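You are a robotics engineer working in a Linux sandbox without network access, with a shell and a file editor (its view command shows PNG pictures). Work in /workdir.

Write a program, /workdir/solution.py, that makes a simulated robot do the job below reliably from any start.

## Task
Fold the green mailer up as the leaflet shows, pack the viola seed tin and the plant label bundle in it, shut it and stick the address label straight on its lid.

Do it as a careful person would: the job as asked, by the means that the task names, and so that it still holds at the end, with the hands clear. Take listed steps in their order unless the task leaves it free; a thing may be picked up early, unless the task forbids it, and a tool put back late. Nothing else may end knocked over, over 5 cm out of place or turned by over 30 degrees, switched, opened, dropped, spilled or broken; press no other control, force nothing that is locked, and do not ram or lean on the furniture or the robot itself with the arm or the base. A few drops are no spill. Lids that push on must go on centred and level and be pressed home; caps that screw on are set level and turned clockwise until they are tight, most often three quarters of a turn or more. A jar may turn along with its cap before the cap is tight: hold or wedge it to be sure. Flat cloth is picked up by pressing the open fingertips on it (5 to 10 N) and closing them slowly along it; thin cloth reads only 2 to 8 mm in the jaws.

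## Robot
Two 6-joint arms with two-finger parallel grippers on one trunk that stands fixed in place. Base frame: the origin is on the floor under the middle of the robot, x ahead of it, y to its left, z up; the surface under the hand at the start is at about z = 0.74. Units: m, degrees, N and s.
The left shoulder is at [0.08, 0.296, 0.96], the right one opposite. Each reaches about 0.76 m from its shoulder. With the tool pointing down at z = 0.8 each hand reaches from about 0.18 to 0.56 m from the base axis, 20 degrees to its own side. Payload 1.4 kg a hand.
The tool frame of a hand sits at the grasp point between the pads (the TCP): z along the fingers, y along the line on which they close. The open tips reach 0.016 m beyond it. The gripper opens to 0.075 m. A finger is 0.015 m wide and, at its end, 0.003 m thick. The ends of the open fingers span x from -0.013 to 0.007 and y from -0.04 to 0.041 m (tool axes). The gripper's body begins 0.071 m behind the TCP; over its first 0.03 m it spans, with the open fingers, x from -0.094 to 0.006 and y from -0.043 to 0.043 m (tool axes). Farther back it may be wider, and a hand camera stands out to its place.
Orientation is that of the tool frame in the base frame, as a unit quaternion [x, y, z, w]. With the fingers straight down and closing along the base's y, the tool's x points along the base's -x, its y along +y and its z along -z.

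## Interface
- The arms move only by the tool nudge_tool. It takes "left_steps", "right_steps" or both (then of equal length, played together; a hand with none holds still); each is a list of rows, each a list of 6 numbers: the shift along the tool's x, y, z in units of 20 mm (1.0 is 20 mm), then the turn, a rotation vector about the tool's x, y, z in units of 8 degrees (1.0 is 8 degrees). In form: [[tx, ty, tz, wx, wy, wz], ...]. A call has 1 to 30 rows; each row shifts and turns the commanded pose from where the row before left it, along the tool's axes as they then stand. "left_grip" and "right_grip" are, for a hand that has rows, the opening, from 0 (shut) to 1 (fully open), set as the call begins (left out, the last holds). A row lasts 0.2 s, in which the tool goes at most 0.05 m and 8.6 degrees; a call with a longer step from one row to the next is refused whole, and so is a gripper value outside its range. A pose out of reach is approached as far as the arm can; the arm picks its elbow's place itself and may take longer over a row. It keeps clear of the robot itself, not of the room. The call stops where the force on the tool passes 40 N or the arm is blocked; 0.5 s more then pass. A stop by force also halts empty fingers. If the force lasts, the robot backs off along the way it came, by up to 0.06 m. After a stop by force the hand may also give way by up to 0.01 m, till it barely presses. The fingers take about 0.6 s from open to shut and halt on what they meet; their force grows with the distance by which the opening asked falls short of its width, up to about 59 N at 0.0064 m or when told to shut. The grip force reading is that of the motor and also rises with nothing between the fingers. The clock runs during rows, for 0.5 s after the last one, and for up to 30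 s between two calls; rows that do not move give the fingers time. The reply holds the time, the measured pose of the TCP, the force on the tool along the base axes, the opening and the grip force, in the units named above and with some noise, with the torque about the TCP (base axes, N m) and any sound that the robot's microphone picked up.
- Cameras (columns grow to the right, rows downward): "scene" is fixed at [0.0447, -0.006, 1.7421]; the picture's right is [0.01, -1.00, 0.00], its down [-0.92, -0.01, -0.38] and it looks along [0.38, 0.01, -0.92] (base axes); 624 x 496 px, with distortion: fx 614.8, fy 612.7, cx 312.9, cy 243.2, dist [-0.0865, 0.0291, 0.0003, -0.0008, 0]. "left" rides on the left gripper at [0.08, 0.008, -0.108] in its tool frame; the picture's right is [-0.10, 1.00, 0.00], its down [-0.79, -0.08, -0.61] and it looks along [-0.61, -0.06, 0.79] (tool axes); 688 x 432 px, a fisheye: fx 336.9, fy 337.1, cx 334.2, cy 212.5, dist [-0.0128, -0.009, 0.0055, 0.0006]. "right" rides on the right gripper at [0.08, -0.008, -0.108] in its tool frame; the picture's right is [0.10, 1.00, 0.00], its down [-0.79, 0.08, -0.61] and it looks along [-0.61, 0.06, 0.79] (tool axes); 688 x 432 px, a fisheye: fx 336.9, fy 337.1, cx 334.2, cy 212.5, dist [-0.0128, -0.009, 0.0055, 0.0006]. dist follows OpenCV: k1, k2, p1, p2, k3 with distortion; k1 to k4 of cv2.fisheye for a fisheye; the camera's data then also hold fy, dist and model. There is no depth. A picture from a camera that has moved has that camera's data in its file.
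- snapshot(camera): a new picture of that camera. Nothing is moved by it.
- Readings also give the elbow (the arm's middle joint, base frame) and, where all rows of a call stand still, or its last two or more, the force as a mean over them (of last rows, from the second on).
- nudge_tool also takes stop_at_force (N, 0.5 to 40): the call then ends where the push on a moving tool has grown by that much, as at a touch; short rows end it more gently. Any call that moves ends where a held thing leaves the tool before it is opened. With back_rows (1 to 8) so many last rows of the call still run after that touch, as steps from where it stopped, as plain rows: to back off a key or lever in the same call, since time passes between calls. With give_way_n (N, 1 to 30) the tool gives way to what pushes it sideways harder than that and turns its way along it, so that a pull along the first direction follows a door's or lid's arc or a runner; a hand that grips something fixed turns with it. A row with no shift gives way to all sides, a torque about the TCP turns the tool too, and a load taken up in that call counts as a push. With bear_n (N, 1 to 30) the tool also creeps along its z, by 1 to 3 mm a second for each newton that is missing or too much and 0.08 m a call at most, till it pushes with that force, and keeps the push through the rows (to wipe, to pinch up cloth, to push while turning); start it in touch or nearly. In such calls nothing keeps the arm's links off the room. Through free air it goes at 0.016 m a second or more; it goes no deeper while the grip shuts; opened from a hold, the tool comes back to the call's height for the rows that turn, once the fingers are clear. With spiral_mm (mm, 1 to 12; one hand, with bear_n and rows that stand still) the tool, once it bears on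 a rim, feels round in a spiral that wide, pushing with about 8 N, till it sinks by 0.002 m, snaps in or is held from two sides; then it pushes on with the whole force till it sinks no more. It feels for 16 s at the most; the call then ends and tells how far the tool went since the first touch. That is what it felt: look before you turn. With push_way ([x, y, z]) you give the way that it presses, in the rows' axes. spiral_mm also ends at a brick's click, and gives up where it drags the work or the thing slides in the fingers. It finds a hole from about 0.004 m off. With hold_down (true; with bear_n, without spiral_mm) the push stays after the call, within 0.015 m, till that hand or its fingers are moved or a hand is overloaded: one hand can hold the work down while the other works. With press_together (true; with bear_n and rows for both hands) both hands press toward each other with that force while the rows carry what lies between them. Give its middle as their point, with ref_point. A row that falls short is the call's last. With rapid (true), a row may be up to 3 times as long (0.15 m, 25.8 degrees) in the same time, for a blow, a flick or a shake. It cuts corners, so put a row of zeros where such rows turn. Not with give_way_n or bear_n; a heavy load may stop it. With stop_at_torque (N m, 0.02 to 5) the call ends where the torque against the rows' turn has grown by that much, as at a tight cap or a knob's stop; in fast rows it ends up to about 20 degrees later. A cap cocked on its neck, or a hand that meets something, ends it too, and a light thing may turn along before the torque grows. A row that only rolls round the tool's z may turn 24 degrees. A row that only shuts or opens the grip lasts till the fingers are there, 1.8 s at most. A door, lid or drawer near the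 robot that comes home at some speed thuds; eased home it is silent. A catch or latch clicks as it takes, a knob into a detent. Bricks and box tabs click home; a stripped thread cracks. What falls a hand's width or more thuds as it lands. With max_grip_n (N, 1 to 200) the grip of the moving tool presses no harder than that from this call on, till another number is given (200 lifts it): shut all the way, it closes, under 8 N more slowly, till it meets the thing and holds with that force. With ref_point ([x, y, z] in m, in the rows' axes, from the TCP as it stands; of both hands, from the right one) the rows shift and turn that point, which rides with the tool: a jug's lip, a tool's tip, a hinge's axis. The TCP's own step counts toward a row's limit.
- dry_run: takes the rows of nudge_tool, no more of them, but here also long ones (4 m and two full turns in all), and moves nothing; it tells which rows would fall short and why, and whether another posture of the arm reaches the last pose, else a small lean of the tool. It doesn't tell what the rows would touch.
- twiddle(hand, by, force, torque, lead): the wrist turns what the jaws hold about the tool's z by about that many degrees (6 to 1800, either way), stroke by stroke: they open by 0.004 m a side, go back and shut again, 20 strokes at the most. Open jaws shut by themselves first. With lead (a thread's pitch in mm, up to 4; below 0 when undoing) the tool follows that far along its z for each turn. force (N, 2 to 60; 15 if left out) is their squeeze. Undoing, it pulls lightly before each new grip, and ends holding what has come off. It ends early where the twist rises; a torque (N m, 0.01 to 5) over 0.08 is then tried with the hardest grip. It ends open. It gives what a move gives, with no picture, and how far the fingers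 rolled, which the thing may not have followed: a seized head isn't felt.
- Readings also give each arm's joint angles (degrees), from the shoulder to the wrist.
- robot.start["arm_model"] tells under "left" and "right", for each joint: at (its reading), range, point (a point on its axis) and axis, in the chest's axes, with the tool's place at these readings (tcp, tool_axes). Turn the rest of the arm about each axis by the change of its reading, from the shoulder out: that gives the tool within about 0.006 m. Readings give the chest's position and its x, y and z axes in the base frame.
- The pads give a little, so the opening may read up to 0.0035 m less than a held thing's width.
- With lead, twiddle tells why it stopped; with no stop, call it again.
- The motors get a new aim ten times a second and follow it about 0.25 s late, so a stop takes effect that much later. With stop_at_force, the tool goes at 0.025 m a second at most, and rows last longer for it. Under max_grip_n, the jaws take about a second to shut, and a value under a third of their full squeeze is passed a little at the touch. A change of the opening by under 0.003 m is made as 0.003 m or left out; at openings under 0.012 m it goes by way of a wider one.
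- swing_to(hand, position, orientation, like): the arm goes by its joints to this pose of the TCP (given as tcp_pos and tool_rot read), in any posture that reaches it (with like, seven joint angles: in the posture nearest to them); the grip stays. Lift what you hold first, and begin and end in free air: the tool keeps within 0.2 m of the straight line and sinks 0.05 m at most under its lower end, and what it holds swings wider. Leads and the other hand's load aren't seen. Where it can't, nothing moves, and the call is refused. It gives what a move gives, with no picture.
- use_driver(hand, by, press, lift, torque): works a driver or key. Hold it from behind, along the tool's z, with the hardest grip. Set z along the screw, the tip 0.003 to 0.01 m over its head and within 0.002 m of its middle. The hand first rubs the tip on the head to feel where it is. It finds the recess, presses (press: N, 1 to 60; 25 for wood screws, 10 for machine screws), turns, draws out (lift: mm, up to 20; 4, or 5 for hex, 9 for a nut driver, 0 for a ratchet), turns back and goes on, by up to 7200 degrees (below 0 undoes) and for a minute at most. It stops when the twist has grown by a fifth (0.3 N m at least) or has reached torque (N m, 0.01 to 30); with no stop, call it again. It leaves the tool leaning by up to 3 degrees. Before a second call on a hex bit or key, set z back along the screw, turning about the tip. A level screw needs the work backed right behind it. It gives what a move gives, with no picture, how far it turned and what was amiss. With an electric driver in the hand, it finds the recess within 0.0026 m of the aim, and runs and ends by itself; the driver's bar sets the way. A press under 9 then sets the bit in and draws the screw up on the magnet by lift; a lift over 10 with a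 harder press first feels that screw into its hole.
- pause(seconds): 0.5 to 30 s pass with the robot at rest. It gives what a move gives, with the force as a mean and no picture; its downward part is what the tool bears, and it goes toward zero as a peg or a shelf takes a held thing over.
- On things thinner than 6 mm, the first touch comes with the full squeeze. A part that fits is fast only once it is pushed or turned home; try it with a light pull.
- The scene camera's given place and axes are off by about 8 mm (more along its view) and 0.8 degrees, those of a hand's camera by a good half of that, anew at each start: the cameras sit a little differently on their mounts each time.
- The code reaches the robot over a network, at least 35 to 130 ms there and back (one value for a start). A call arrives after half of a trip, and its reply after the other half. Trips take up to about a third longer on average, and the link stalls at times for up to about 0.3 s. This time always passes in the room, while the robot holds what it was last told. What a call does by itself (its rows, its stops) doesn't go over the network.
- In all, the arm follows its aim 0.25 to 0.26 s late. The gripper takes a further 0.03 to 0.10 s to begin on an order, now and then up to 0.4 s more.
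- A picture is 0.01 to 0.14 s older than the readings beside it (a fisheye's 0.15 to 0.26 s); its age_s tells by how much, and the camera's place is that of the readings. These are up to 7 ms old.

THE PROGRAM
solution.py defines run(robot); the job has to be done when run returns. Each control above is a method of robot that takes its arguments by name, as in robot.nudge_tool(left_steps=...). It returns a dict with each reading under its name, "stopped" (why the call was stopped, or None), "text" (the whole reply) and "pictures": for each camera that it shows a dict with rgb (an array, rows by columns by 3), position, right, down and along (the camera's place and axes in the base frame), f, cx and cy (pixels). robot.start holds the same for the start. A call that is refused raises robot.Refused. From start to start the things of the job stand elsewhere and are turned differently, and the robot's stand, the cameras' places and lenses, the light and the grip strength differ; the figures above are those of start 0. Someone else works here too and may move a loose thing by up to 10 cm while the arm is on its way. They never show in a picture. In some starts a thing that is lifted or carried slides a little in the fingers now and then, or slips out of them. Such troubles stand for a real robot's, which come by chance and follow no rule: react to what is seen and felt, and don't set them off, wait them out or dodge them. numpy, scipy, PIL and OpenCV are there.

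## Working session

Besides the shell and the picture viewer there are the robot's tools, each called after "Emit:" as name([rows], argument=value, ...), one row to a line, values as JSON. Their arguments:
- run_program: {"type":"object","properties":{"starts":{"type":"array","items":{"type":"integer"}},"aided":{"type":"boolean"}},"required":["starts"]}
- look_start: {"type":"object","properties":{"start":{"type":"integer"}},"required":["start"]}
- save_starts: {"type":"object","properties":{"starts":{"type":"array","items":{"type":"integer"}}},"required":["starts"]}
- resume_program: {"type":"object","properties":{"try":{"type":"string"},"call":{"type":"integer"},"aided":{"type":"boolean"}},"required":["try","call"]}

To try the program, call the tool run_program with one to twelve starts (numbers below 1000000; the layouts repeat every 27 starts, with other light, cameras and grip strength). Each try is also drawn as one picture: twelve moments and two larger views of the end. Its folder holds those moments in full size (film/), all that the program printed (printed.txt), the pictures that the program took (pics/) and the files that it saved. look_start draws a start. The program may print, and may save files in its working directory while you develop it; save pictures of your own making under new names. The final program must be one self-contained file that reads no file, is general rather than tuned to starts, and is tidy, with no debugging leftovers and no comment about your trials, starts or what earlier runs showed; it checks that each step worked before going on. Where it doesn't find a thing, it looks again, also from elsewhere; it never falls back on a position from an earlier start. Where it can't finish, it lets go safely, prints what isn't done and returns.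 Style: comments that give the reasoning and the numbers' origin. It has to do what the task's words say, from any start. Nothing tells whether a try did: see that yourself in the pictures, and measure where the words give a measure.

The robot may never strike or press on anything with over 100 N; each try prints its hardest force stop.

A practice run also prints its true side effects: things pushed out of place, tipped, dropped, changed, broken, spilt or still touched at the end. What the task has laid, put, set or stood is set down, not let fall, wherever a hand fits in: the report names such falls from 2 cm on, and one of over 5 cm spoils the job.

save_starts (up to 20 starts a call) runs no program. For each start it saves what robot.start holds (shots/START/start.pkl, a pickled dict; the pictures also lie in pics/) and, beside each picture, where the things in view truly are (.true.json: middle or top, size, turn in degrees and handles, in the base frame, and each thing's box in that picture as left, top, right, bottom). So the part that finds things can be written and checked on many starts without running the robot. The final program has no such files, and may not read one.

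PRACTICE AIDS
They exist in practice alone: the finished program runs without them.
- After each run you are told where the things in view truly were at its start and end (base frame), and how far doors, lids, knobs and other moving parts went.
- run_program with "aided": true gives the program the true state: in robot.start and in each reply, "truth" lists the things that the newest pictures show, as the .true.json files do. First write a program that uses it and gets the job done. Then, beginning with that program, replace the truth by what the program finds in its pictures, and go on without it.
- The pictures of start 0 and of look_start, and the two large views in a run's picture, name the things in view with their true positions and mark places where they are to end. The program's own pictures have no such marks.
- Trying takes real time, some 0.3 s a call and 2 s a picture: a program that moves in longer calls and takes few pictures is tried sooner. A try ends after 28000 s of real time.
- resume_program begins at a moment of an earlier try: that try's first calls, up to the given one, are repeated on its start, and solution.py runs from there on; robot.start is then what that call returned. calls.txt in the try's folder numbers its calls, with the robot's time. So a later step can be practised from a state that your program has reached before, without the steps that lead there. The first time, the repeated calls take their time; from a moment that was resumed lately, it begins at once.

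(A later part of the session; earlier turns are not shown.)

View /workdir/v/a.png

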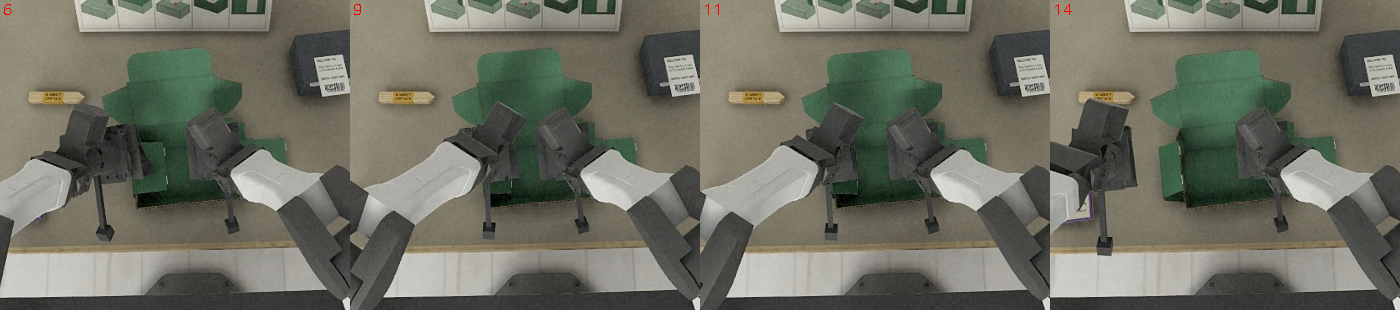

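```bash
cd /workdir; ls; cat lib1.py
```

```text
__pycache__
box.py
cal1.py
cal2.py
cal3.py
dev.py
exp
fit0.py
fr.py
fr2.py
g1.py
g2.py
g3.py
g4.py
g5.py
g6.py
geo.py
last.sh
lib0.py
lib1.py
mont.py
pics
runs
shots
show.py
solution.py
start0
tc.py
v
vu.py
from lib0 import *
import copy
np.set_printoptions(suppress=True,linewidth=200,precision=2)
TIP=A([-0.003,0,0.016])
def fric(T,q):
    p,R,J,P=T.fk(q,True);g=sum(np.cross(x-P[1],[0,0,-9.8])@J[3:,1] for x in(P[2],P[3],p-0.1*R[:,2]-0.044*R[:,0]))
    return np.radians([0.29,0.125*abs(g),0.62,0.68,0.56,0.45])
KP=A([75,75,75,19,12,9.])*0.85
SHORT={'left':'L','right':'R'}
def calibrated(K,x):
    T=copy.deepcopy(K);Rb=rv(x[15:18]);o=K.pt[0]
    T.q0=K.q0-x[:6];T.pt=(K.pt-o)@Rb.T+o+x[12:15];T.ax=K.ax@Rb.T;T.p0=Rb@(K.p0-o)+o+x[12:15];T.R0=Rb@K.R0
    return T
class Arm:
    def __init__(s,name,model,x):
        s.name=name;s.K=Kin(model);s.T=calibrated(s.K,x);s.x=x;s.dir=np.zeros(6)
    def read(s,r):
        s.rp=A(r[s.name+'_tcp_pos']);s.rR=Rot.from_quat(r[s.name+'_tool_rot']).as_matrix()
        s.q=s.K.ik(s.rp,s.rR,np.radians(A(r[s.name+'_joint angles'])[JJ]))[0]
        s.p,s.R=s.T.fk(s.q);s.F=A(r[s.name+'_force']);s.gap=r[s.name+'_finger_gap']
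class Bot1:
    """poses are (tip point in mm, rotation) in the mailer frame M"""
    def __init__(s,robot,start=18,ck=None):
        s.robot=robot;s.logs=[];s.n=0;s.T={};s.f=open('log.txt','w');s.r=robot.start
        if ck:
            d=pickle.load(open(ck,'rb'));s.arm=d['arm'];s.M=d['M'];s.n=d['n']
        else:
            C=pickle.load(open(f'/workdir/v/C{start}.pkl','rb'))
            s.arm={h:Arm(h,robot.start['arm_model'][h],C[h]) for h in C}
            for a in s.arm.values(): a.read(s.r);a.cmd=(a.rp,a.rR);a.qt=a.q.copy();a.aim=(a.p,a.R)
            s.M=(A([0.361,0.026,0.740]),rotd([0,0,1],10.25))
        s.upd(s.r)
    def ck(s,name):
        pickle.dump(dict(arm=s.arm,M=s.M,n=s.n),open(name+'.ck','wb'));s.say('checkpoint',name,'call',s.n)
    def say(s,*a): print(*a,file=s.f,flush=True)
    def upd(s,r):
        if 'truth' in r:
            s.fresh={t['name'] for t in r['truth']}
            for t in r['truth']: s.T[t['name']]=t
    def call(s,name,**k):
        r=getattr(s.robot,name)(**k);s.n+=1;s.upd(r)
        if 'left_tcp_pos' in r:
            s.r=r
            for a in s.arm.values(): a.read(r)
            for l in r['text'].split('\n'):
                if any(w in l for w in('sound','hear','reach','short','stopped','click','leant','thud')): s.say('  !',s.n,l[:260])
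        s.logs.append((name,k,r,{h:a.cmd for h,a in s.arm.items()},s.r));return r
    def snap(s,c): return s.call('snapshot',camera=c)['pictures'][c]
    def W(s,p,R,tip=TIP):
        R=s.M[1]@R;return s.M[0]+s.M[1]@(A(p,float)/1000)-R@tip,R
    def L(s,p,R,tip=TIP): return s.M[1].T@(p+R@tip-s.M[0])*1000,s.M[1].T@R
    def now(s,h,tip=TIP): return s.L(s.arm[h].p,s.arm[h].R,tip)
    def aim(s,h,tip=TIP): return s.L(*s.arm[h].aim,tip)
    def swing(s,h,p,R,tip=TIP):
        a=s.arm[h];a.aim=s.W(p,R,tip);q,e=a.T.ik(*a.aim,a.q)
        if e>1e-3: s.say('unreachable',h,p,e)
        a.cmd=a.K.fk(q);a.qt=q;a.dir[:]=0;a.push=np.zeros(3)
        return s.call('swing_to',hand=h,position=a.cmd[0].tolist(),orientation=Rot.from_matrix(a.cmd[1]).as_quat().tolist())
    def plan(s,h,path,step,tip,ff):
        a=s.arm[h];out=[];p0,R0=s.aim(h,tip);F0=getattr(a,'push',np.zeros(3))
        for w in path:
            w=tuple(w)+(None,)*3
            p1=p0 if w[0] is None else A(w[0],float);R1=R0 if w[1] is None else w[1];F1=F0 if w[2] is None else A(w[2],float)*np.ones(3)
            v=logR(R0.T@R1);n=w[3] or max(1,int(np.ceil(max(np.linalg.norm(p1-p0)/step,np.degrees(np.linalg.norm(v))/6,np.linalg.norm(F1-F0)/5)-1e-9)))
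            for i in range(1,n+1):
                a.aim=s.W(p0+(p1-p0)*i/n,R0@rv(v*i/n),tip);q,e=a.T.ik(*a.aim,a.qt,margin=0.02)
                if e>2e-3: s.say('  unreachable',h,p1,round(e,4),np.degrees(q))
                a.dir=np.clip(a.dir+(q-a.qt)/np.radians(0.15),-1,1);a.qt=q
                F=s.M[1]@(F0+(F1-F0)*i/n);_,R,J,_=a.T.fk(q,True);tau=J.T@np.r_[F,np.cross(R@tip,F)]
                out.append(a.K.fk(np.clip(q+ff*fric(a.T,q)*a.dir+tau/KP,a.K.lim[:,0]+0.01,a.K.lim[:,1]-0.01)))
            p0,R0,F0=p1,R1,F1
        a.push=F0
        return out
    def go(s,step=20,still=0,tip=TIP,ff=1.0,**k):
        P={h:s.plan(h,k.pop(h),step,tip,ff) for h in('left','right') if h in k}
        n=max(len(p) for p in P.values());rows={h:[] for h in P}
        for i in range(n):
            tg={h:(P[h][min(i,len(P[h])-1)] if P[h] else s.arm[h].cmd) for h in P}
            m=max(int(max(np.linalg.norm(tg[h][0]-s.arm[h].cmd[0])/0.049,np.degrees(np.linalg.norm(logR(s.arm[h].cmd[1].T@tg[h][1])))/8.5))+1 for h in P)
            for h in P:
                p,R=s.arm[h].cmd;w=logR(R.T@tg[h][1])/m;d=(tg[h][0]-p)/m
                for j in range(m): rows[h].append(np.r_[R.T@d/0.02,np.degrees(w)/8].tolist());R=R@rv(w)
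                s.arm[h].cmd=tg[h]
        for h in P: rows[h]+=[[0]*6]*still
        n=len(rows[h])
        for i in range(0,n,30):
            r=s.call('nudge_tool',**k,**{h+'_steps':rows[h][i:i+30] for h in P})
            if r['stopped'] or 'out of reach' in r['text']:
                for h in (s.arm if r['stopped'] else P):
                    a=s.arm[h]
                    if not r['stopped']:
                        try: s.call('swing_to',hand=h,position=a.rp.tolist(),orientation=Rot.from_matrix(a.rR).as_quat().tolist())
                        except Exception as e: s.say('refused',str(e)[:80])
                    a.cmd=(a.rp,a.rR);a.aim=(a.p,a.R);a.qt=a.q.copy();a.push=np.zeros(3);a.dir[:]=0
                break
        return r
    def rep(s,h,tag='',tip=TIP):
        p,R=s.now(h,tip);c,C=s.aim(h,tip);a=s.arm[h]
        s.say(s.n,tag,SHORT[h],'p',np.round(p,1),'err',np.round(p-c,1),'rot',np.round(np.degrees(logR(R@C.T)),1),'F',np.round(s.M[1].T@a.F,1),'gap',a.gap)
    def ang(s,tag=''):
        ab=lambda n:''.join(w[0] for w in n.split()[2:])
        m=s.T['green mailer']
        s.say('   ',tag,' '.join(f"{ab(n)}={t['now']:.0f}" for n,t in sorted(s.T.items()) if 'now' in t and n in s.fresh and abs(t['now'])>=1.5),'| M',np.round(s.L(A(m['centre']),np.eye(3),np.zeros(3))[0]),m['yaw'],m['tilt'],'' if 'green mailer' in s.fresh else 'stale')
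    def track(s):
        # refit the mailer frame from the true middles of its panels
        import box
        an=box.angles(s);P=[];Q=[]
        for n,t in s.T.items():
            if n in s.fresh and n.startswith('green mailer') and 'inside' not in n and 'centre' in t:
                k=''.join(w[0] for w in n.split()[2:])
                if k in box.MID: P.append(box.pt(k or None,an,*box.MID[k])[:2]);Q.append(A(t['centre'][:2])*1000)
        if len(P)<3: return s.say('cannot track')
        P=A(P);Q=A(Q);a=P-P.mean(0);c=Q-Q.mean(0);th=np.arctan2((a[:,0]*c[:,1]-a[:,1]*c[:,0]).sum(),(a*c).sum());R=rotd([0,0,1],np.degrees(th))
        o=Q.mean(0)-R[:2,:2]@P.mean(0);keep={h:s.arm[h].aim for h in s.arm}
        s.M=(A([*(o/1000),0.740]),R);s.say('   track',np.round(o,1),round(np.degrees(th),1),'res',round(np.abs(P@R[:2,:2].T+o-Q).max(),1),len(P))
    def dump(s): pickle.dump(s.logs,open('logs.pkl','wb'))
def ori(yaw=0,lean=(0,0)):
    """tool down, turned by yaw; fingers then leant to point toward +u by lean[0], toward +v by lean[1] (degrees)"""
    w=np.radians([lean[1],-lean[0],0]);return rv(w)@rotd([0,0,1],yaw)@DOWN
def tilted(az,tilt,roll=0):
    """wrist lies toward azimuth az (0 = +u, 90 = +v, 180 = robot), tilt from vertical; roll 0 = camera underneath"""
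    return rotd([0,0,1],az-180)@rotd([0,1,0],-tilt)@DOWN@rotd([0,0,1],-roll)
```

```bash
cd /workdir; cat lib0.py; cat box.py; cat exp/e28.py; cat show.py; cat last.sh; cat tc.py
```

```text
import numpy as np, pickle, os, cv2, json
from scipy.spatial.transform import Rotation as Rot
A=np.array
def unit(v): v=A(v,float); return v/np.linalg.norm(v)
def rv(v): return Rot.from_rotvec(v).as_matrix()
def rotd(axis,deg): return rv(unit(axis)*np.radians(deg))
def logR(R): return Rot.from_matrix(R).as_rotvec()
DOWN=np.diag([-1.,1,-1])
def frame(z,y=None,x=None):
    z=unit(z)
    if y is not None:
        y=A(y,float); y=unit(y-z*(y@z)); x=np.cross(y,z)
    else:
        x=A(x,float); x=unit(x-z*(x@z)); y=np.cross(z,x)
    return np.stack([x,y,z],1)
JJ=[0,1,3,4,5,6]
class Kin:
    def __init__(s,m,chest=(0,0,0.9602)):
        s.q0=np.radians(A(m['at']))[JJ]; s.lim=np.radians(A(m['range']))[JJ]
        s.pt=A(m['point'])[JJ]+A(chest); s.ax=A([unit(a) for a in A(m['axis'])[JJ]])
        s.p0=A(m['tcp'])+A(chest); s.R0=Rot.from_matrix(A(m['tool_axes']).T).as_matrix()
    def fk(s,q,jac=False):
        R=np.eye(3);t=np.zeros(3);P=[];W=[]
        for i in range(6):
            P.append(R@s.pt[i]+t);W.append(R@s.ax[i])
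            a=s.ax[i];th=q[i]-s.q0[i]
            K=A([[0,-a[2],a[1]],[a[2],0,-a[0]],[-a[1],a[0],0]])
            Ri=np.eye(3)+np.sin(th)*K+(1-np.cos(th))*K@K
            t=t+R@(s.pt[i]-Ri@s.pt[i]);R=R@Ri
        p=R@s.p0+t;Rt=R@s.R0
        if not jac: return p,Rt
        P=A(P);W=A(W)
        return p,Rt,np.vstack([np.cross(W,p-P).T,W.T]),P
    def ik(s,p,R,q=None,it=60,margin=0.0):
        q=A(s.q0 if q is None else q,float)
        lo=s.lim[:,0]+margin;hi=s.lim[:,1]-margin
        for _ in range(it):
            pp,RR,J,_P=s.fk(q,True)
            e=np.r_[p-pp,0.2*logR(R@RR.T)]
            if np.abs(e).max()<1e-5: break
            J=J.copy();J[3:]*=0.2
            dq=np.linalg.solve(J.T@J+1e-5*np.eye(6),J.T@e)
            dq*=min(1,0.4/np.abs(dq).max())
            q=np.clip(q+dq,lo,hi)
        return q,np.linalg.norm(e)
def project(cam,P):
    P=np.atleast_2d(P)-cam['position']
    x=P@cam['right'];y=P@cam['down'];z=P@cam['along']
    d=cam.get('dist',[0]*5)
    if cam.get('model')=='fisheye':
        r=np.hypot(x,y)+1e-12;th=np.arctan2(r,z)
        td=th*(1+d[0]*th**2+d[1]*th**4+d[2]*th**6+d[3]*th**8)
        u,v=x/r*td,y/r*td
    else:
        a,b=x/z,y/z;r2=a*a+b*b;k=1+d[0]*r2+d[1]*r2**2+d[4]*r2**3
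        u=a*k+2*d[2]*a*b+d[3]*(r2+2*a*a);v=b*k+d[2]*(r2+2*b*b)+2*d[3]*a*b
    return np.stack([cam['f']*u+cam['cx'],cam.get('fy',cam['f'])*v+cam['cy']],-1)
class Bot:
    def __init__(s,robot):
        s.robot=robot; s.r=robot.start; s.n=0; s.logs=[]; s.T={}
        s.cmd={h:s.pose(h) for h in ('left','right')}
        s.f=open('log.txt','w'); s.upd(robot.start)
    def say(s,*a): print(*a,file=s.f,flush=True)
    def upd(s,r):
        for t in r.get('truth',[]): s.T[t['name']]=t
    def pose(s,h): return A(s.r[h+'_tcp_pos']),Rot.from_quat(s.r[h+'_tool_rot']).as_matrix()
    def call(s,name,**k):
        r=getattr(s.robot,name)(**k); s.n+=1; s.upd(r)
        if 'left_tcp_pos' in r: s.r=r
        s.logs.append((name,k,r,dict(s.cmd),s.r)); return r
    def snap(s,c): return s.call('snapshot',camera=c)['pictures'][c]
    def swing(s,h,p,R):
        s.cmd[h]=(A(p,float),R)
        return s.call('swing_to',hand=h,position=[float(x) for x in p],orientation=Rot.from_matrix(R).as_quat().tolist())
    def rows(s,h,path,step=0.03,deg=8):
        p,R=s.cmd[h];out=[]
        for p1,R1 in path:
            w=logR(R.T@R1);n=max(1,int(np.ceil(max(np.linalg.norm(p1-p)/step,np.degrees(np.linalg.norm(w))/deg)-1e-9)))
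            d=(p1-p)/n
            for i in range(n):
                out.append(np.r_[R.T@d/0.02,np.degrees(w/n)/8].tolist());R=R@rv(w/n)
            p,R=A(p1,float),R1
        s.cmd[h]=(p,R);return out
    def go(s,h,path,grip=None,step=0.03,deg=8,still=0,**k):
        rows=s.rows(h,path,step,deg)+[[0]*6]*still
        for i in range(0,len(rows),30):
            kk=dict(k);kk[h+'_steps']=rows[i:i+30]
            if grip is not None: kk[h+'_grip']=grip
            r=s.call('nudge_tool',**kk)
            if r['stopped']: break
        return r
    def rep(s,h,tag=''):
        p,R=s.pose(h);c,C=s.cmd[h]
        s.say(s.n,tag,h,'p',np.round(p*1000,1),'p-cmd',np.round((p-c)*1000,1),'rot',np.round(np.degrees(logR(R@C.T)),1),'F',s.r[h+'_force'],'gap',s.r[h+'_finger_gap'],s.r['stopped'] or '')
    def dump(s): pickle.dump(s.logs,open('logs.pkl','wb'))
from lib0 import *
# panel: parent, hinge point, direction in which the panel leaves the hinge
PAN={'fw':(None,(-53.5,0),(-1,0)),'bw':(None,(53.5,0),(1,0)),'l':('bw',(114.2,0),(1,0)),'tf':('l',(218.2,0),(1,0))}
for c,g in(('l',1),('r',-1)):
    PAN[c+'fe']=('fw',(0,90*g),(0,g));PAN[c+'be']=('bw',(0,90*g),(0,g));PAN[c+'lw']=('l',(0,81.7*g),(0,g))
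    PAN[c+'ow']=(None,(0,93.3*g),(0,g));PAN[c+'wt']=(c+'ow',(0,154.3*g),(0,g));PAN[c+'iw']=(c+'wt',(0,161.2*g),(0,g))
def panel(n,ang):
    if n is None: return np.zeros(3),np.eye(3)
    par,h,d=PAN[n];t,R=panel(par,ang);h=A([*h,1.4]);Q=rotd([d[1],-d[0],0],ang.get(n,0))
    return t+R@(h-Q@h),R@Q
def pt(n,ang,u,v,z=1.4):
    t,R=panel(n,ang);return t+R@A([u,v,z])
def angles(b): return {''.join(w[0] for w in n.split()[2:]):t['now'] for n,t in b.T.items() if 'now' in t}
MID={'':(0,0),'fw':(-83.8,0),'bw':(83.8,0),'l':(166.2,0),'tf':(245.3,0)}
for c,g in(('l',1),('r',-1)):
    for k,(u,v) in dict(fe=(-83.6,114),be=(83.6,114),lw=(166.2,107.7),ow=(0,123.8),wt=(0,157.7),iw=(0,191)).items(): MID[c+k]=(u,g*v)
import sys; sys.path.insert(0,'/workdir')
from lib1 import *
from box import *
def run(robot):
    b=Bot1(robot,ck='/workdir/v/m18.ck');b.snap('scene')
    g=A([-0.003,-0.0265,0.016]);o=A([-0.003,0.0248,0.016])
    def S(a,t,r=38,F=2.5,lean=-28):
        an={'low':a,'lwt':t/2,'liw':t/2}
        return pt('liw',an,0,161.2+r,-3),ori(0,(20,lean)),F*panel('liw',an)[1][:,2]
    p=S(44,17)[0]
    b.go(left=[(p+[0,45,50],ori(0,(20,-28))),(p+[0,30,-5],),(p+[0,5,-3],)],tip=g)
    for W in ([S(a,20) for a in (55,70,85,92)],[S(92,t,F=3.5) for t in (35,50,65)],[S(92,t,F=3.5) for t in (80,95)]):
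        b.go(left=W,tip=g,still=1);b.rep('left',tip=g);b.ang()
    b.snap('scene');b.ck('n')
    for z,lean in ((36,-15),(22,0)):
        b.go(left=[([0,95,z],ori(0,(20,lean)),[0,-2,-2],3)],tip=o,still=1);b.rep('left',tip=o);b.ang()
    b.snap('scene');b.ck('o')
    b.go(left=[([0,90,20],None,0,4)],left_grip=0,max_grip_n=30,still=5);b.rep('left');b.snap('scene');b.ang()
    b.go(left=[(None,),(None,),([-25,90,100],)],left_grip=0.4);b.go(left=[([-20,190,130],)]);b.snap('scene');b.ang();b.track();b.ck('p')
    b.dump()
from dev import *
import subprocess
run=subprocess.check_output('sh last.sh',shell=True,text=True).strip().split('/')[-1]
cam=sys.argv[1] if len(sys.argv)>1 else 'scene';sel=slice(*[int(x) if x else None for x in sys.argv[2].split(':')]) if len(sys.argv)>2 else slice(None)
P=[p for p in pics(run) if cam=='all' or p[1]==cam or (cam=='hand' and p[1]!='scene')][sel];ims=[]
for n,c,k,r in P:
    im=k['rgb'][90:400,110:460] if c=='scene' else cv2.resize(k['rgb'],None,fx=0.72,fy=0.72,interpolation=cv2.INTER_AREA)
    im=(255*(im/255.)**0.7).astype(np.uint8);cv2.putText(im,f'{n}',(2,14),0,0.5,(255,0,0));ims.append(im)
save(tile(ims,min(len(ims),4 if cam=='scene' else 3)))
ls -d /workdir/runs/* | sort | tail -${1:-1} | head -1
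import pickle,sys,glob
run=sys.argv[1];keys=sys.argv[2].split(',')
L=pickle.load(open(glob.glob(f'runs/{run}*')[0]+'/logs.pkl','rb'))
for i,l in enumerate(L):
    r=l[2];d={''.join(w[0] for w in t['name'].split()[2:]):t['now'] for t in r.get('truth',[]) if 'now' in t}
    print(i+1,l[0][:5],l[4].get('clock'),{k:d.get(k) for k in keys})
```

```bash
cd /workdir; cat runs/037_start18/log.txt; cp runs/037_start18/n.ck v/n18.ck; ls v | head -50; ls runs/037_start18; cat exp/e27.py; cat exp/e24.py; cat exp/e23.py; cat exp/e16.py; cat geo.py
```

```text
154  L p [ -1.8  73.3 106. ] err [-1.8 -6.2 -0. ] rot [-0.8  0.2 -1. ] F [-1.7  1.4  0.3] gap 0.0496
     bw=54 fw=66 lbe=86 lfe=87 liw=10 low=86 lwt=25 | M [ 0. -0.  1.] -86.0 0 
155  L p [-2.  49.1 83.6] err [-2.  -4.9 -3.3] rot [-0.4  0.3 -0.8] F [-0.5  0.4  2.6] gap 0.0496
     bw=54 fw=66 lbe=93 lfe=91 liw=20 low=89 lwt=46 | M [ 0. -0.  1.] -86.0 0 
156  L p [-1.8 47.5 61.2] err [-1.8 -0.1 -5.3] rot [ 0.1  0.3 -0.3] F [ 0.2 -0.7  4.5] gap 0.0496
     bw=55 fw=66 lbe=95 lfe=95 liw=44 low=90 lwt=52 | M [ 0. -0.  1.] -86.0 0 
checkpoint n call 157
158  L p [ 0.8 88.3 39.4] err [ 0.8 -6.7  3.4] rot [-1.8  0.1 -0.4] F [-1.4  2.4  4.3] gap 0.0496
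     bw=56 fw=66 lbe=99 lfe=102 liw=59 low=94 lwt=44 | M [ 0. -0.  1.] -86.0 0 
159  L p [ 1.1 89.8 32.5] err [ 1.1 -5.2 10.5] rot [-0.8 -0.3 -0. ] F [0.1 2.3 6. ] gap 0.0496
     bw=56 fw=66 lbe=93 lfe=93 liw=99 low=91 lwt=28 | M [ 0. -0.  1.] -85.0 0 
checkpoint o call 160
161  L p [ 3.8 76.8 33.7] err [  3.8 -13.2  13.7] rot [-3.6 -0.9  0.2] F [ 0.7 -0.4  5.9] gap 0.0357
     bw=57 fw=66 lbe=88 lfe=89 liw=110 low=88 lwt=27 | M [ 0. -0.  1.] -86.0 0 
  ! 163 stopped in row 6 (left hand): the held thing left the tool; the commanded pose is now the measured one
     bw=58 fw=66 liw=60 lwt=26 | M [0. 1. 1.] -85.0 0 
   track [408.2  15.4] 5.3 res 11.9 12
checkpoint p call 165
C18.pkl
a.png
a18.ck
b18.ck
cal18.pkl
d18.ck
e18.ck
f18.ck
g18.ck
h18.ck
i18.ck
j18.ck
k18.ck
m18.ck
n18.ck
calls.txt
film
film.png
log.txt
logs.pkl
n.ck
o.ck
p.ck
pics
printed.txt
solution.py
import sys; sys.path.insert(0,'/workdir')
from lib1 import *
from box import *
def run(robot):
    b=Bot1(robot,ck='/workdir/v/k18.ck');b.snap('scene')
    f=A([0.005,0.0375,0.016]);u=4
    R=ori(15,(10,-14))
    b.go(left=[([u,200,90],),([u,229,30],R)],tip=f,left_grip=1)
    b.go(left=[([u,224,5],),([u,224,-3],None,[0,0,-2],4)],tip=f,still=1)
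    b.go(left=[([u,219,-4],None,[0,-7,-3],3)],tip=f);b.rep('left',tip=f)
    def P(a):
        t=np.radians(a);return pt('liw',{'low':a*.16,'lwt':a*.42,'liw':a*.42},u,219,0)-[0,0,4],None,6*A([0,-np.cos(t),-np.sin(t)])+2.2*A([0,-np.sin(t),np.cos(t)]),1
    b.go(left=[P(a) for a in (4,16,30,44,58,72,84)],tip=f);b.rep('left',tip=f);b.ang()
    b.go(left=[(b.now('left',f)[0]+[0,10,15],None,0),([u,240,90],)],tip=f);b.snap('scene');b.ang('released');b.track();b.ck('l')
    if angles(b)['lwt']<5: return
    def G(a,t,back=0,F=0):
        an={'low':a,'lwt':t/2,'liw':t/2};R=panel('liw',an)[1];d=R[:,1]
        return pt('liw',an,0,200)+back*d,frame(-d,y=R[:,2]*-1),F*panel('low',an)[1][:,2]
    p,R,_=G(0,36,45);b.say(R[:,0])
    b.go(left=[(p+[0,0,25],R),(p-[0,0,6],)],left_grip=0.35)
    b.go(left=[(G(0,36)[0]-[0,0,4],)],still=1,step=10);b.rep('left')
    b.go(left=[(None,)],left_grip=0,max_grip_n=30,still=5);b.rep('left');b.ang()
    b.go(left=[G(a,np.interp(a,[0,50],[36,15]),0,2) for a in np.linspace(0,94,12)[1:]],still=1);b.rep('left');b.snap('scene');b.ang()
    b.go(left=[G(a,15,0,0) for a in (80,65,55)]);b.ang()
    b.go(left=[(None,),(None,),G(55,15,50)],left_grip=0.66,max_grip_n=200);b.snap('scene');b.ang();b.track();b.ck('m')
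    b.dump()
import sys; sys.path.insert(0,'/workdir')
from lib1 import *
from box import *
def hold(b,h,p,R,F=14,grip=0.65):
    b.go(**{h:[(p+A([0,0,22]),R)],h+'_grip':grip});b.go(**{h:[(p+A([0,0,1]),),(None,None,[0,0,-F])]});b.rep(h,'hold')
def ear(b,h,name,R,hh,r,top=165):
    an=angles(b);sg=1 if name[0]=='l' else -1;su=1 if name[1]=='b' else -1
    def P(e,f=1,rr=r,off=5):
        an[name]=e;return pt(name,an,su*(53.5+hh),sg*(90+rr),-off),R,f*2.5*panel(name,an)[1][:,2]
    p=P(0,0,75,12)[0]
    b.go(**{h:[(p+[0,0,50],R),(p,),P(0,0,r,12)],h+'_grip':0});b.rep(h,'behind');b.ang()
    for e0,e1 in((10,60),(70,110),(120,top)):
        b.go(**{h:[P(e) for e in np.linspace(e0,e1,5)]},still=1);b.rep(h,e1);b.snap('scene');b.ang()
    b.go(**{h:[P(e,(e-90)/75) for e in np.linspace(top,90,5)]+[(P(80,0,r,25)[0],None,0),(P(80,0,r,25)[0]+[-20*(su>0),sg*30,50],)]});b.snap('scene');b.ang();b.track()
def run(robot):
    b=Bot1(robot,ck='/workdir/v/j18.ck');b.snap('scene')
    b.go(right=[(None,None,0),([24,-20,25],)],max_grip_n=200,left=[([-70,190,90],)])
    hold(b,'right',A([10,-55,3]),ori(0,(26,10)));b.snap('scene');b.track()
    ear(b,'left','lfe',ori(0,(0,-22)),35,32)
    ear(b,'left','lbe',ori(0,(38,-25)),30,34)
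    b.ck('k');b.dump()
import sys; sys.path.insert(0,'/workdir')
from lib1 import *
from box import *
def run(robot):
    b=Bot1(robot,ck='/workdir/v/i18.ck')
    def grasp(al,back=0,f=0):
        an={'fw':al};t,R=panel('fw',an);a=np.radians(al)
        d=unit([np.interp(al,[90,110,130,145],[0,.2,.42,.55]),np.interp(al,[0,90,145],[.8,.75,.62]),np.interp(al,[0,45,90,145],[.55,.6,.65,.52])])
        an['lfe']=np.degrees(np.arctan2(d@R[:,2],d[1]));t,R=panel('lfe',an)
        return pt('lfe',an,-88,108)+back*d,frame(-d,y=-R[:,2]),f*0.5*A([np.sin(a),0,np.cos(a)])
    b.go(right=[(None,None,0),([10,-20,25],),([20,-20,25],ori(0,(26,0)))]);b.go(right=[([25,-20,12],)],right_grip=1)
    b.go(right=[([26,-20,4],),(None,None,[0,0,-14])]);b.rep('right');b.snap('scene');b.ang();b.track()
    p,R,_=grasp(0,45)
    b.go(left=[(p+[0,10,30],R),(p-[0,0,6],)],left_grip=0.35)
    b.go(left=[(grasp(0)[0]-[0,0,3],)],still=1,step=10);b.rep('left');b.snap('left')
    b.go(left=[(None,)],left_grip=0,max_grip_n=50,still=5);b.rep('left');b.ang()
    a0=0
    for a in (60,110,130,140):
        b.go(left=[grasp(x,0,1) for x in np.linspace(a0,a,6)[1:]],step=10,still=1);b.rep('left',a);b.snap('scene');b.ang();a0=a
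    b.call('pause',seconds=20);b.ang();b.rep('right')
    b.go(left=[grasp(x,0,(x-80)/55) for x in np.linspace(a0,80,8)]);b.ang()
    b.go(left=[(None,),(None,),grasp(80,60)],left_grip=0.6);b.snap('scene');b.ang();b.track();b.ck('j')
    b.dump()
import sys; sys.path.insert(0,'/workdir')
from lib1 import *
from box import *
def run(robot):
    b=Bot1(robot,ck='/workdir/v/d18.ck')
    b.go(right=[(None,None,0),([10,-45,25],),([0,-45,25],tilted(190,44,80)),([0,-45,4],),(None,None,[0,0,-17])]);b.rep('right')
    def grasp(al,back=0,f=0,lid=-3):
        an={'bw':al,'l':lid};t,R=panel('l',an);d=unit([-0.1,0.8,0.6]);a=np.radians(al)
        an['llw']=np.degrees(np.arctan2(d@R[:,2],d[1]));t,R=panel('llw',an)
        return pt('llw',an,170,102)+back*d,frame(-d,y=-R[:,2]),f*3.3*A([-np.sin(a),0,np.cos(a)])
    p,R,_=grasp(8,45)
    b.go(left=[(p+[0,20,30],R),(p,)],left_grip=0.35)
    b.go(left=[grasp(9)],still=1,step=10);b.rep('left')
    b.go(left=[(None,)],left_grip=0,max_grip_n=22,still=5);b.rep('left');b.ang()
    a0=9
    for a in (40,70,90,110,125,135):
        b.go(left=[grasp(x,0,1) for x in np.linspace(a0,a,6)[1:]],step=10,still=1);b.rep('left',a);b.snap('scene');b.ang();a0=a
    b.call('pause',seconds=20);b.ang();b.rep('right')
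    b.go(left=[grasp(x,0,(x-80)/55) for x in np.linspace(a0,80,8)]);b.ang()
    b.go(left=[(None,),(None,),grasp(80,60)],left_grip=0.6);b.snap('scene');b.ang();b.track();b.ck('e')
    b.dump()
from lib1 import *
from box import *
POLY={None:[(-53.5,-93.3),(53.5,-93.3),(53.5,93.3),(-53.5,93.3)],'fw':[(-113.5,-90),(-53.5,-90),(-53.5,90),(-113.5,90)],'bw':[(53.5,-90),(114.2,-90),(114.2,90),(53.5,90)],
 'l':[(114.2,-81.7),(218.2,-81.7),(218.2,81.7),(114.2,81.7)],'tf':[(218.2,-77),(254,-77),(267,-72),(272.4,-58),(272.4,58),(267,72),(254,77),(218.2,77)]}
for c,g in(('l',1),('r',-1)):
    H=dict(fe=[(-56,90),(-111.5,90),(-110,114),(-95.5,138),(-56,138)],be=[(56,90),(111.5,90),(110,114),(95.5,138),(56,138)],lw=[(117,81.7),(210.5,81.7),(192.5,133.7),(160,133.7),(141.5,120.5),(125,103.5),(117.5,90)],
      ow=[(-54.7,93.3),(54.7,93.3),(54.7,154.3),(-54.7,154.3)],wt=[(-50.3,154.3),(50.3,154.3),(50.3,161.2),(-50.3,161.2)],iw=[(-50.3,161.2),(50.3,161.2),(47.5,219),(-47.5,219)])
    for k,P in H.items(): POLY[c+k]=[(u,g*v) for u,v in P]
def grid(xs,ys,zs): return np.stack(np.meshgrid(xs,ys,zs,indexing='ij'),-1).reshape(-1,3)
ls=np.linspace
def handpts(gap):
    F=[]
    for d in ls(0,87,13):
        for sg in(1,-1):
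            for x in ls(5,-10-65*d/87,2+int(d/10)):
                for t in(0,3+(min(22,43-gap/2+8)-3)*d/87): F.append([x,sg*(gap/2+t),16-d,0])
    F=A(F);out={'tip':F[F[:,2]>0],'finger':F[F[:,2]<=0]}
    out['body']=np.c_[grid(ls(-94,6,9),ls(-45,45,9),[-71,-86,-101,-115]),np.zeros(324)]
    out['wrist']=A([[-44,0,z,32] for z in(-130,-150,-170,-190)],float)
    out['cam']=A([[88,0,-118,25]]+[[x,0,-120,7] for x in(10,25,40,55)],float)
    return out
def pdist(P,poly):
    poly=A(poly,float);a=poly;d=np.roll(poly,-1,0)-a
    t=np.clip(((P[:,None,:2]-a)*d).sum(2)/(d*d).sum(1),0,1);e=np.linalg.norm(P[:,None,:2]-a-t[...,None]*d,axis=2).min(1)
    c=d[:,0]*(P[:,None,1]-a[:,1])-d[:,1]*(P[:,None,0]-a[:,0]);e[(c>=0).all(1)|(c<=0).all(1)]=0
    return np.hypot(e,P[:,2]-1.4)-1.4
S18=pickle.load(open('/workdir/shots/18/start.pkl','rb'));KK={h:Kin(S18['arm_model'][h]) for h in('left','right')}
def reach(h,p,R,x=0.36,y=0,tip=TIP,yaw=0):
    K=KK[h];Z=rotd([0,0,1],yaw);R=Z@R;P=A([x,y,0.74])+Z@A(p)/1000-R@tip
    w=P-0.17*R[:,2]-0.044*R[:,0];az=np.arctan2(w[1]-K.pt[0][1],w[0]-0.06);best=None
    for j7 in(0,1.3,-1.3):
        q,e=K.ik(P,R,A([-az,0.6,1.7,0.3,1.57,j7]),it=40)
        if best is None or e<best[1]-1e-4: best=(q,e)
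        if e<1e-4: break
    q,e=best;lo=K.lim[:,0].copy();lo[2]=np.radians(22)
    return q,e,np.degrees(np.minimum(q-lo,K.lim[:,1]-q)).min() if e<1e-3 else -e*1000
def cloud(h,p,R,gap=0,tip=TIP,x=0.36):
    o=A(p,float)-R@tip*1000;out={k:np.c_[P[:,:3]@R.T+o,P[:,3]] for k,P in handpts(gap).items()}
    q,e,m=reach(h,p,R,x,0,tip);Pj=(KK[h].fk(q,True)[3]-[x,0,0.74])*1000
    if e<1e-3: out['arm']=A([[*(Pj[i]+(Pj[i+1]-Pj[i])*t),36] for i in(2,3) for t in ls(0,1,8)])
    return out
def clear(C,ang,skip=(),lim=8,table=True):
    res=[]
    for n,poly in POLY.items():
        t,R=panel(n,ang)
        if abs(R[2,2])>0.999 and abs(t[2])<0.5: continue
        for k,P in C.items():
            if (k,n) in skip or n in skip: continue
            d=(pdist((P[:,:3]-t)@R,poly)-P[:,3]).min()
            if d<lim: res.append((round(float(d)),k,n))
    if table:
        for k,P in C.items():
            d=(P[:,2]-P[:,3]).min()-3
            if k not in('tip','finger') and d<lim: res.append((round(float(d)),k,'table'))
    return sorted(res)
def between(C,D):
    a=np.vstack(list(C.values()));b=np.vstack(list(D.values()))
    from scipy.spatial.distance import cdist
    return (cdist(a[:,:3],b[:,:3])-a[:,3,None]-b[None,:,3]).min()
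def body(C,x=0.36):
    P=np.vstack([v for k,v in C.items()]);X=P[:,0]+x*1000;Z=P[:,2]+740
    return (np.hypot(np.maximum(X-110,0),np.maximum(Z-915,0))-P[:,3]).min()
def report(tag,h,p,R,ang,gap=0,tip=TIP,other=None,skip=(),xs=(0.31,0.37,0.44)):
    C=cloud(h,p,R,gap,tip)
    print(tag,'IK',[round(reach(h,p,R,x,0,tip)[2]) for x in xs],'body',round(body(cloud(h,p,R,gap,tip,xs[0]),xs[0])),'' if other is None else f'other {between(C,other):.0f}',' '.join(f'{k}/{n}:{d}' for d,k,n in clear(C,ang,skip)))
    return C
def tilted(az,tilt,roll=0):
    """wrist lies toward azimuth az (0 = +u, 90 = +v, 180 = robot), tilt from vertical; roll 0 = camera underneath"""
    return rotd([0,0,1],az-180)@rotd([0,1,0],-tilt)@DOWN@rotd([0,0,1],-roll)
```

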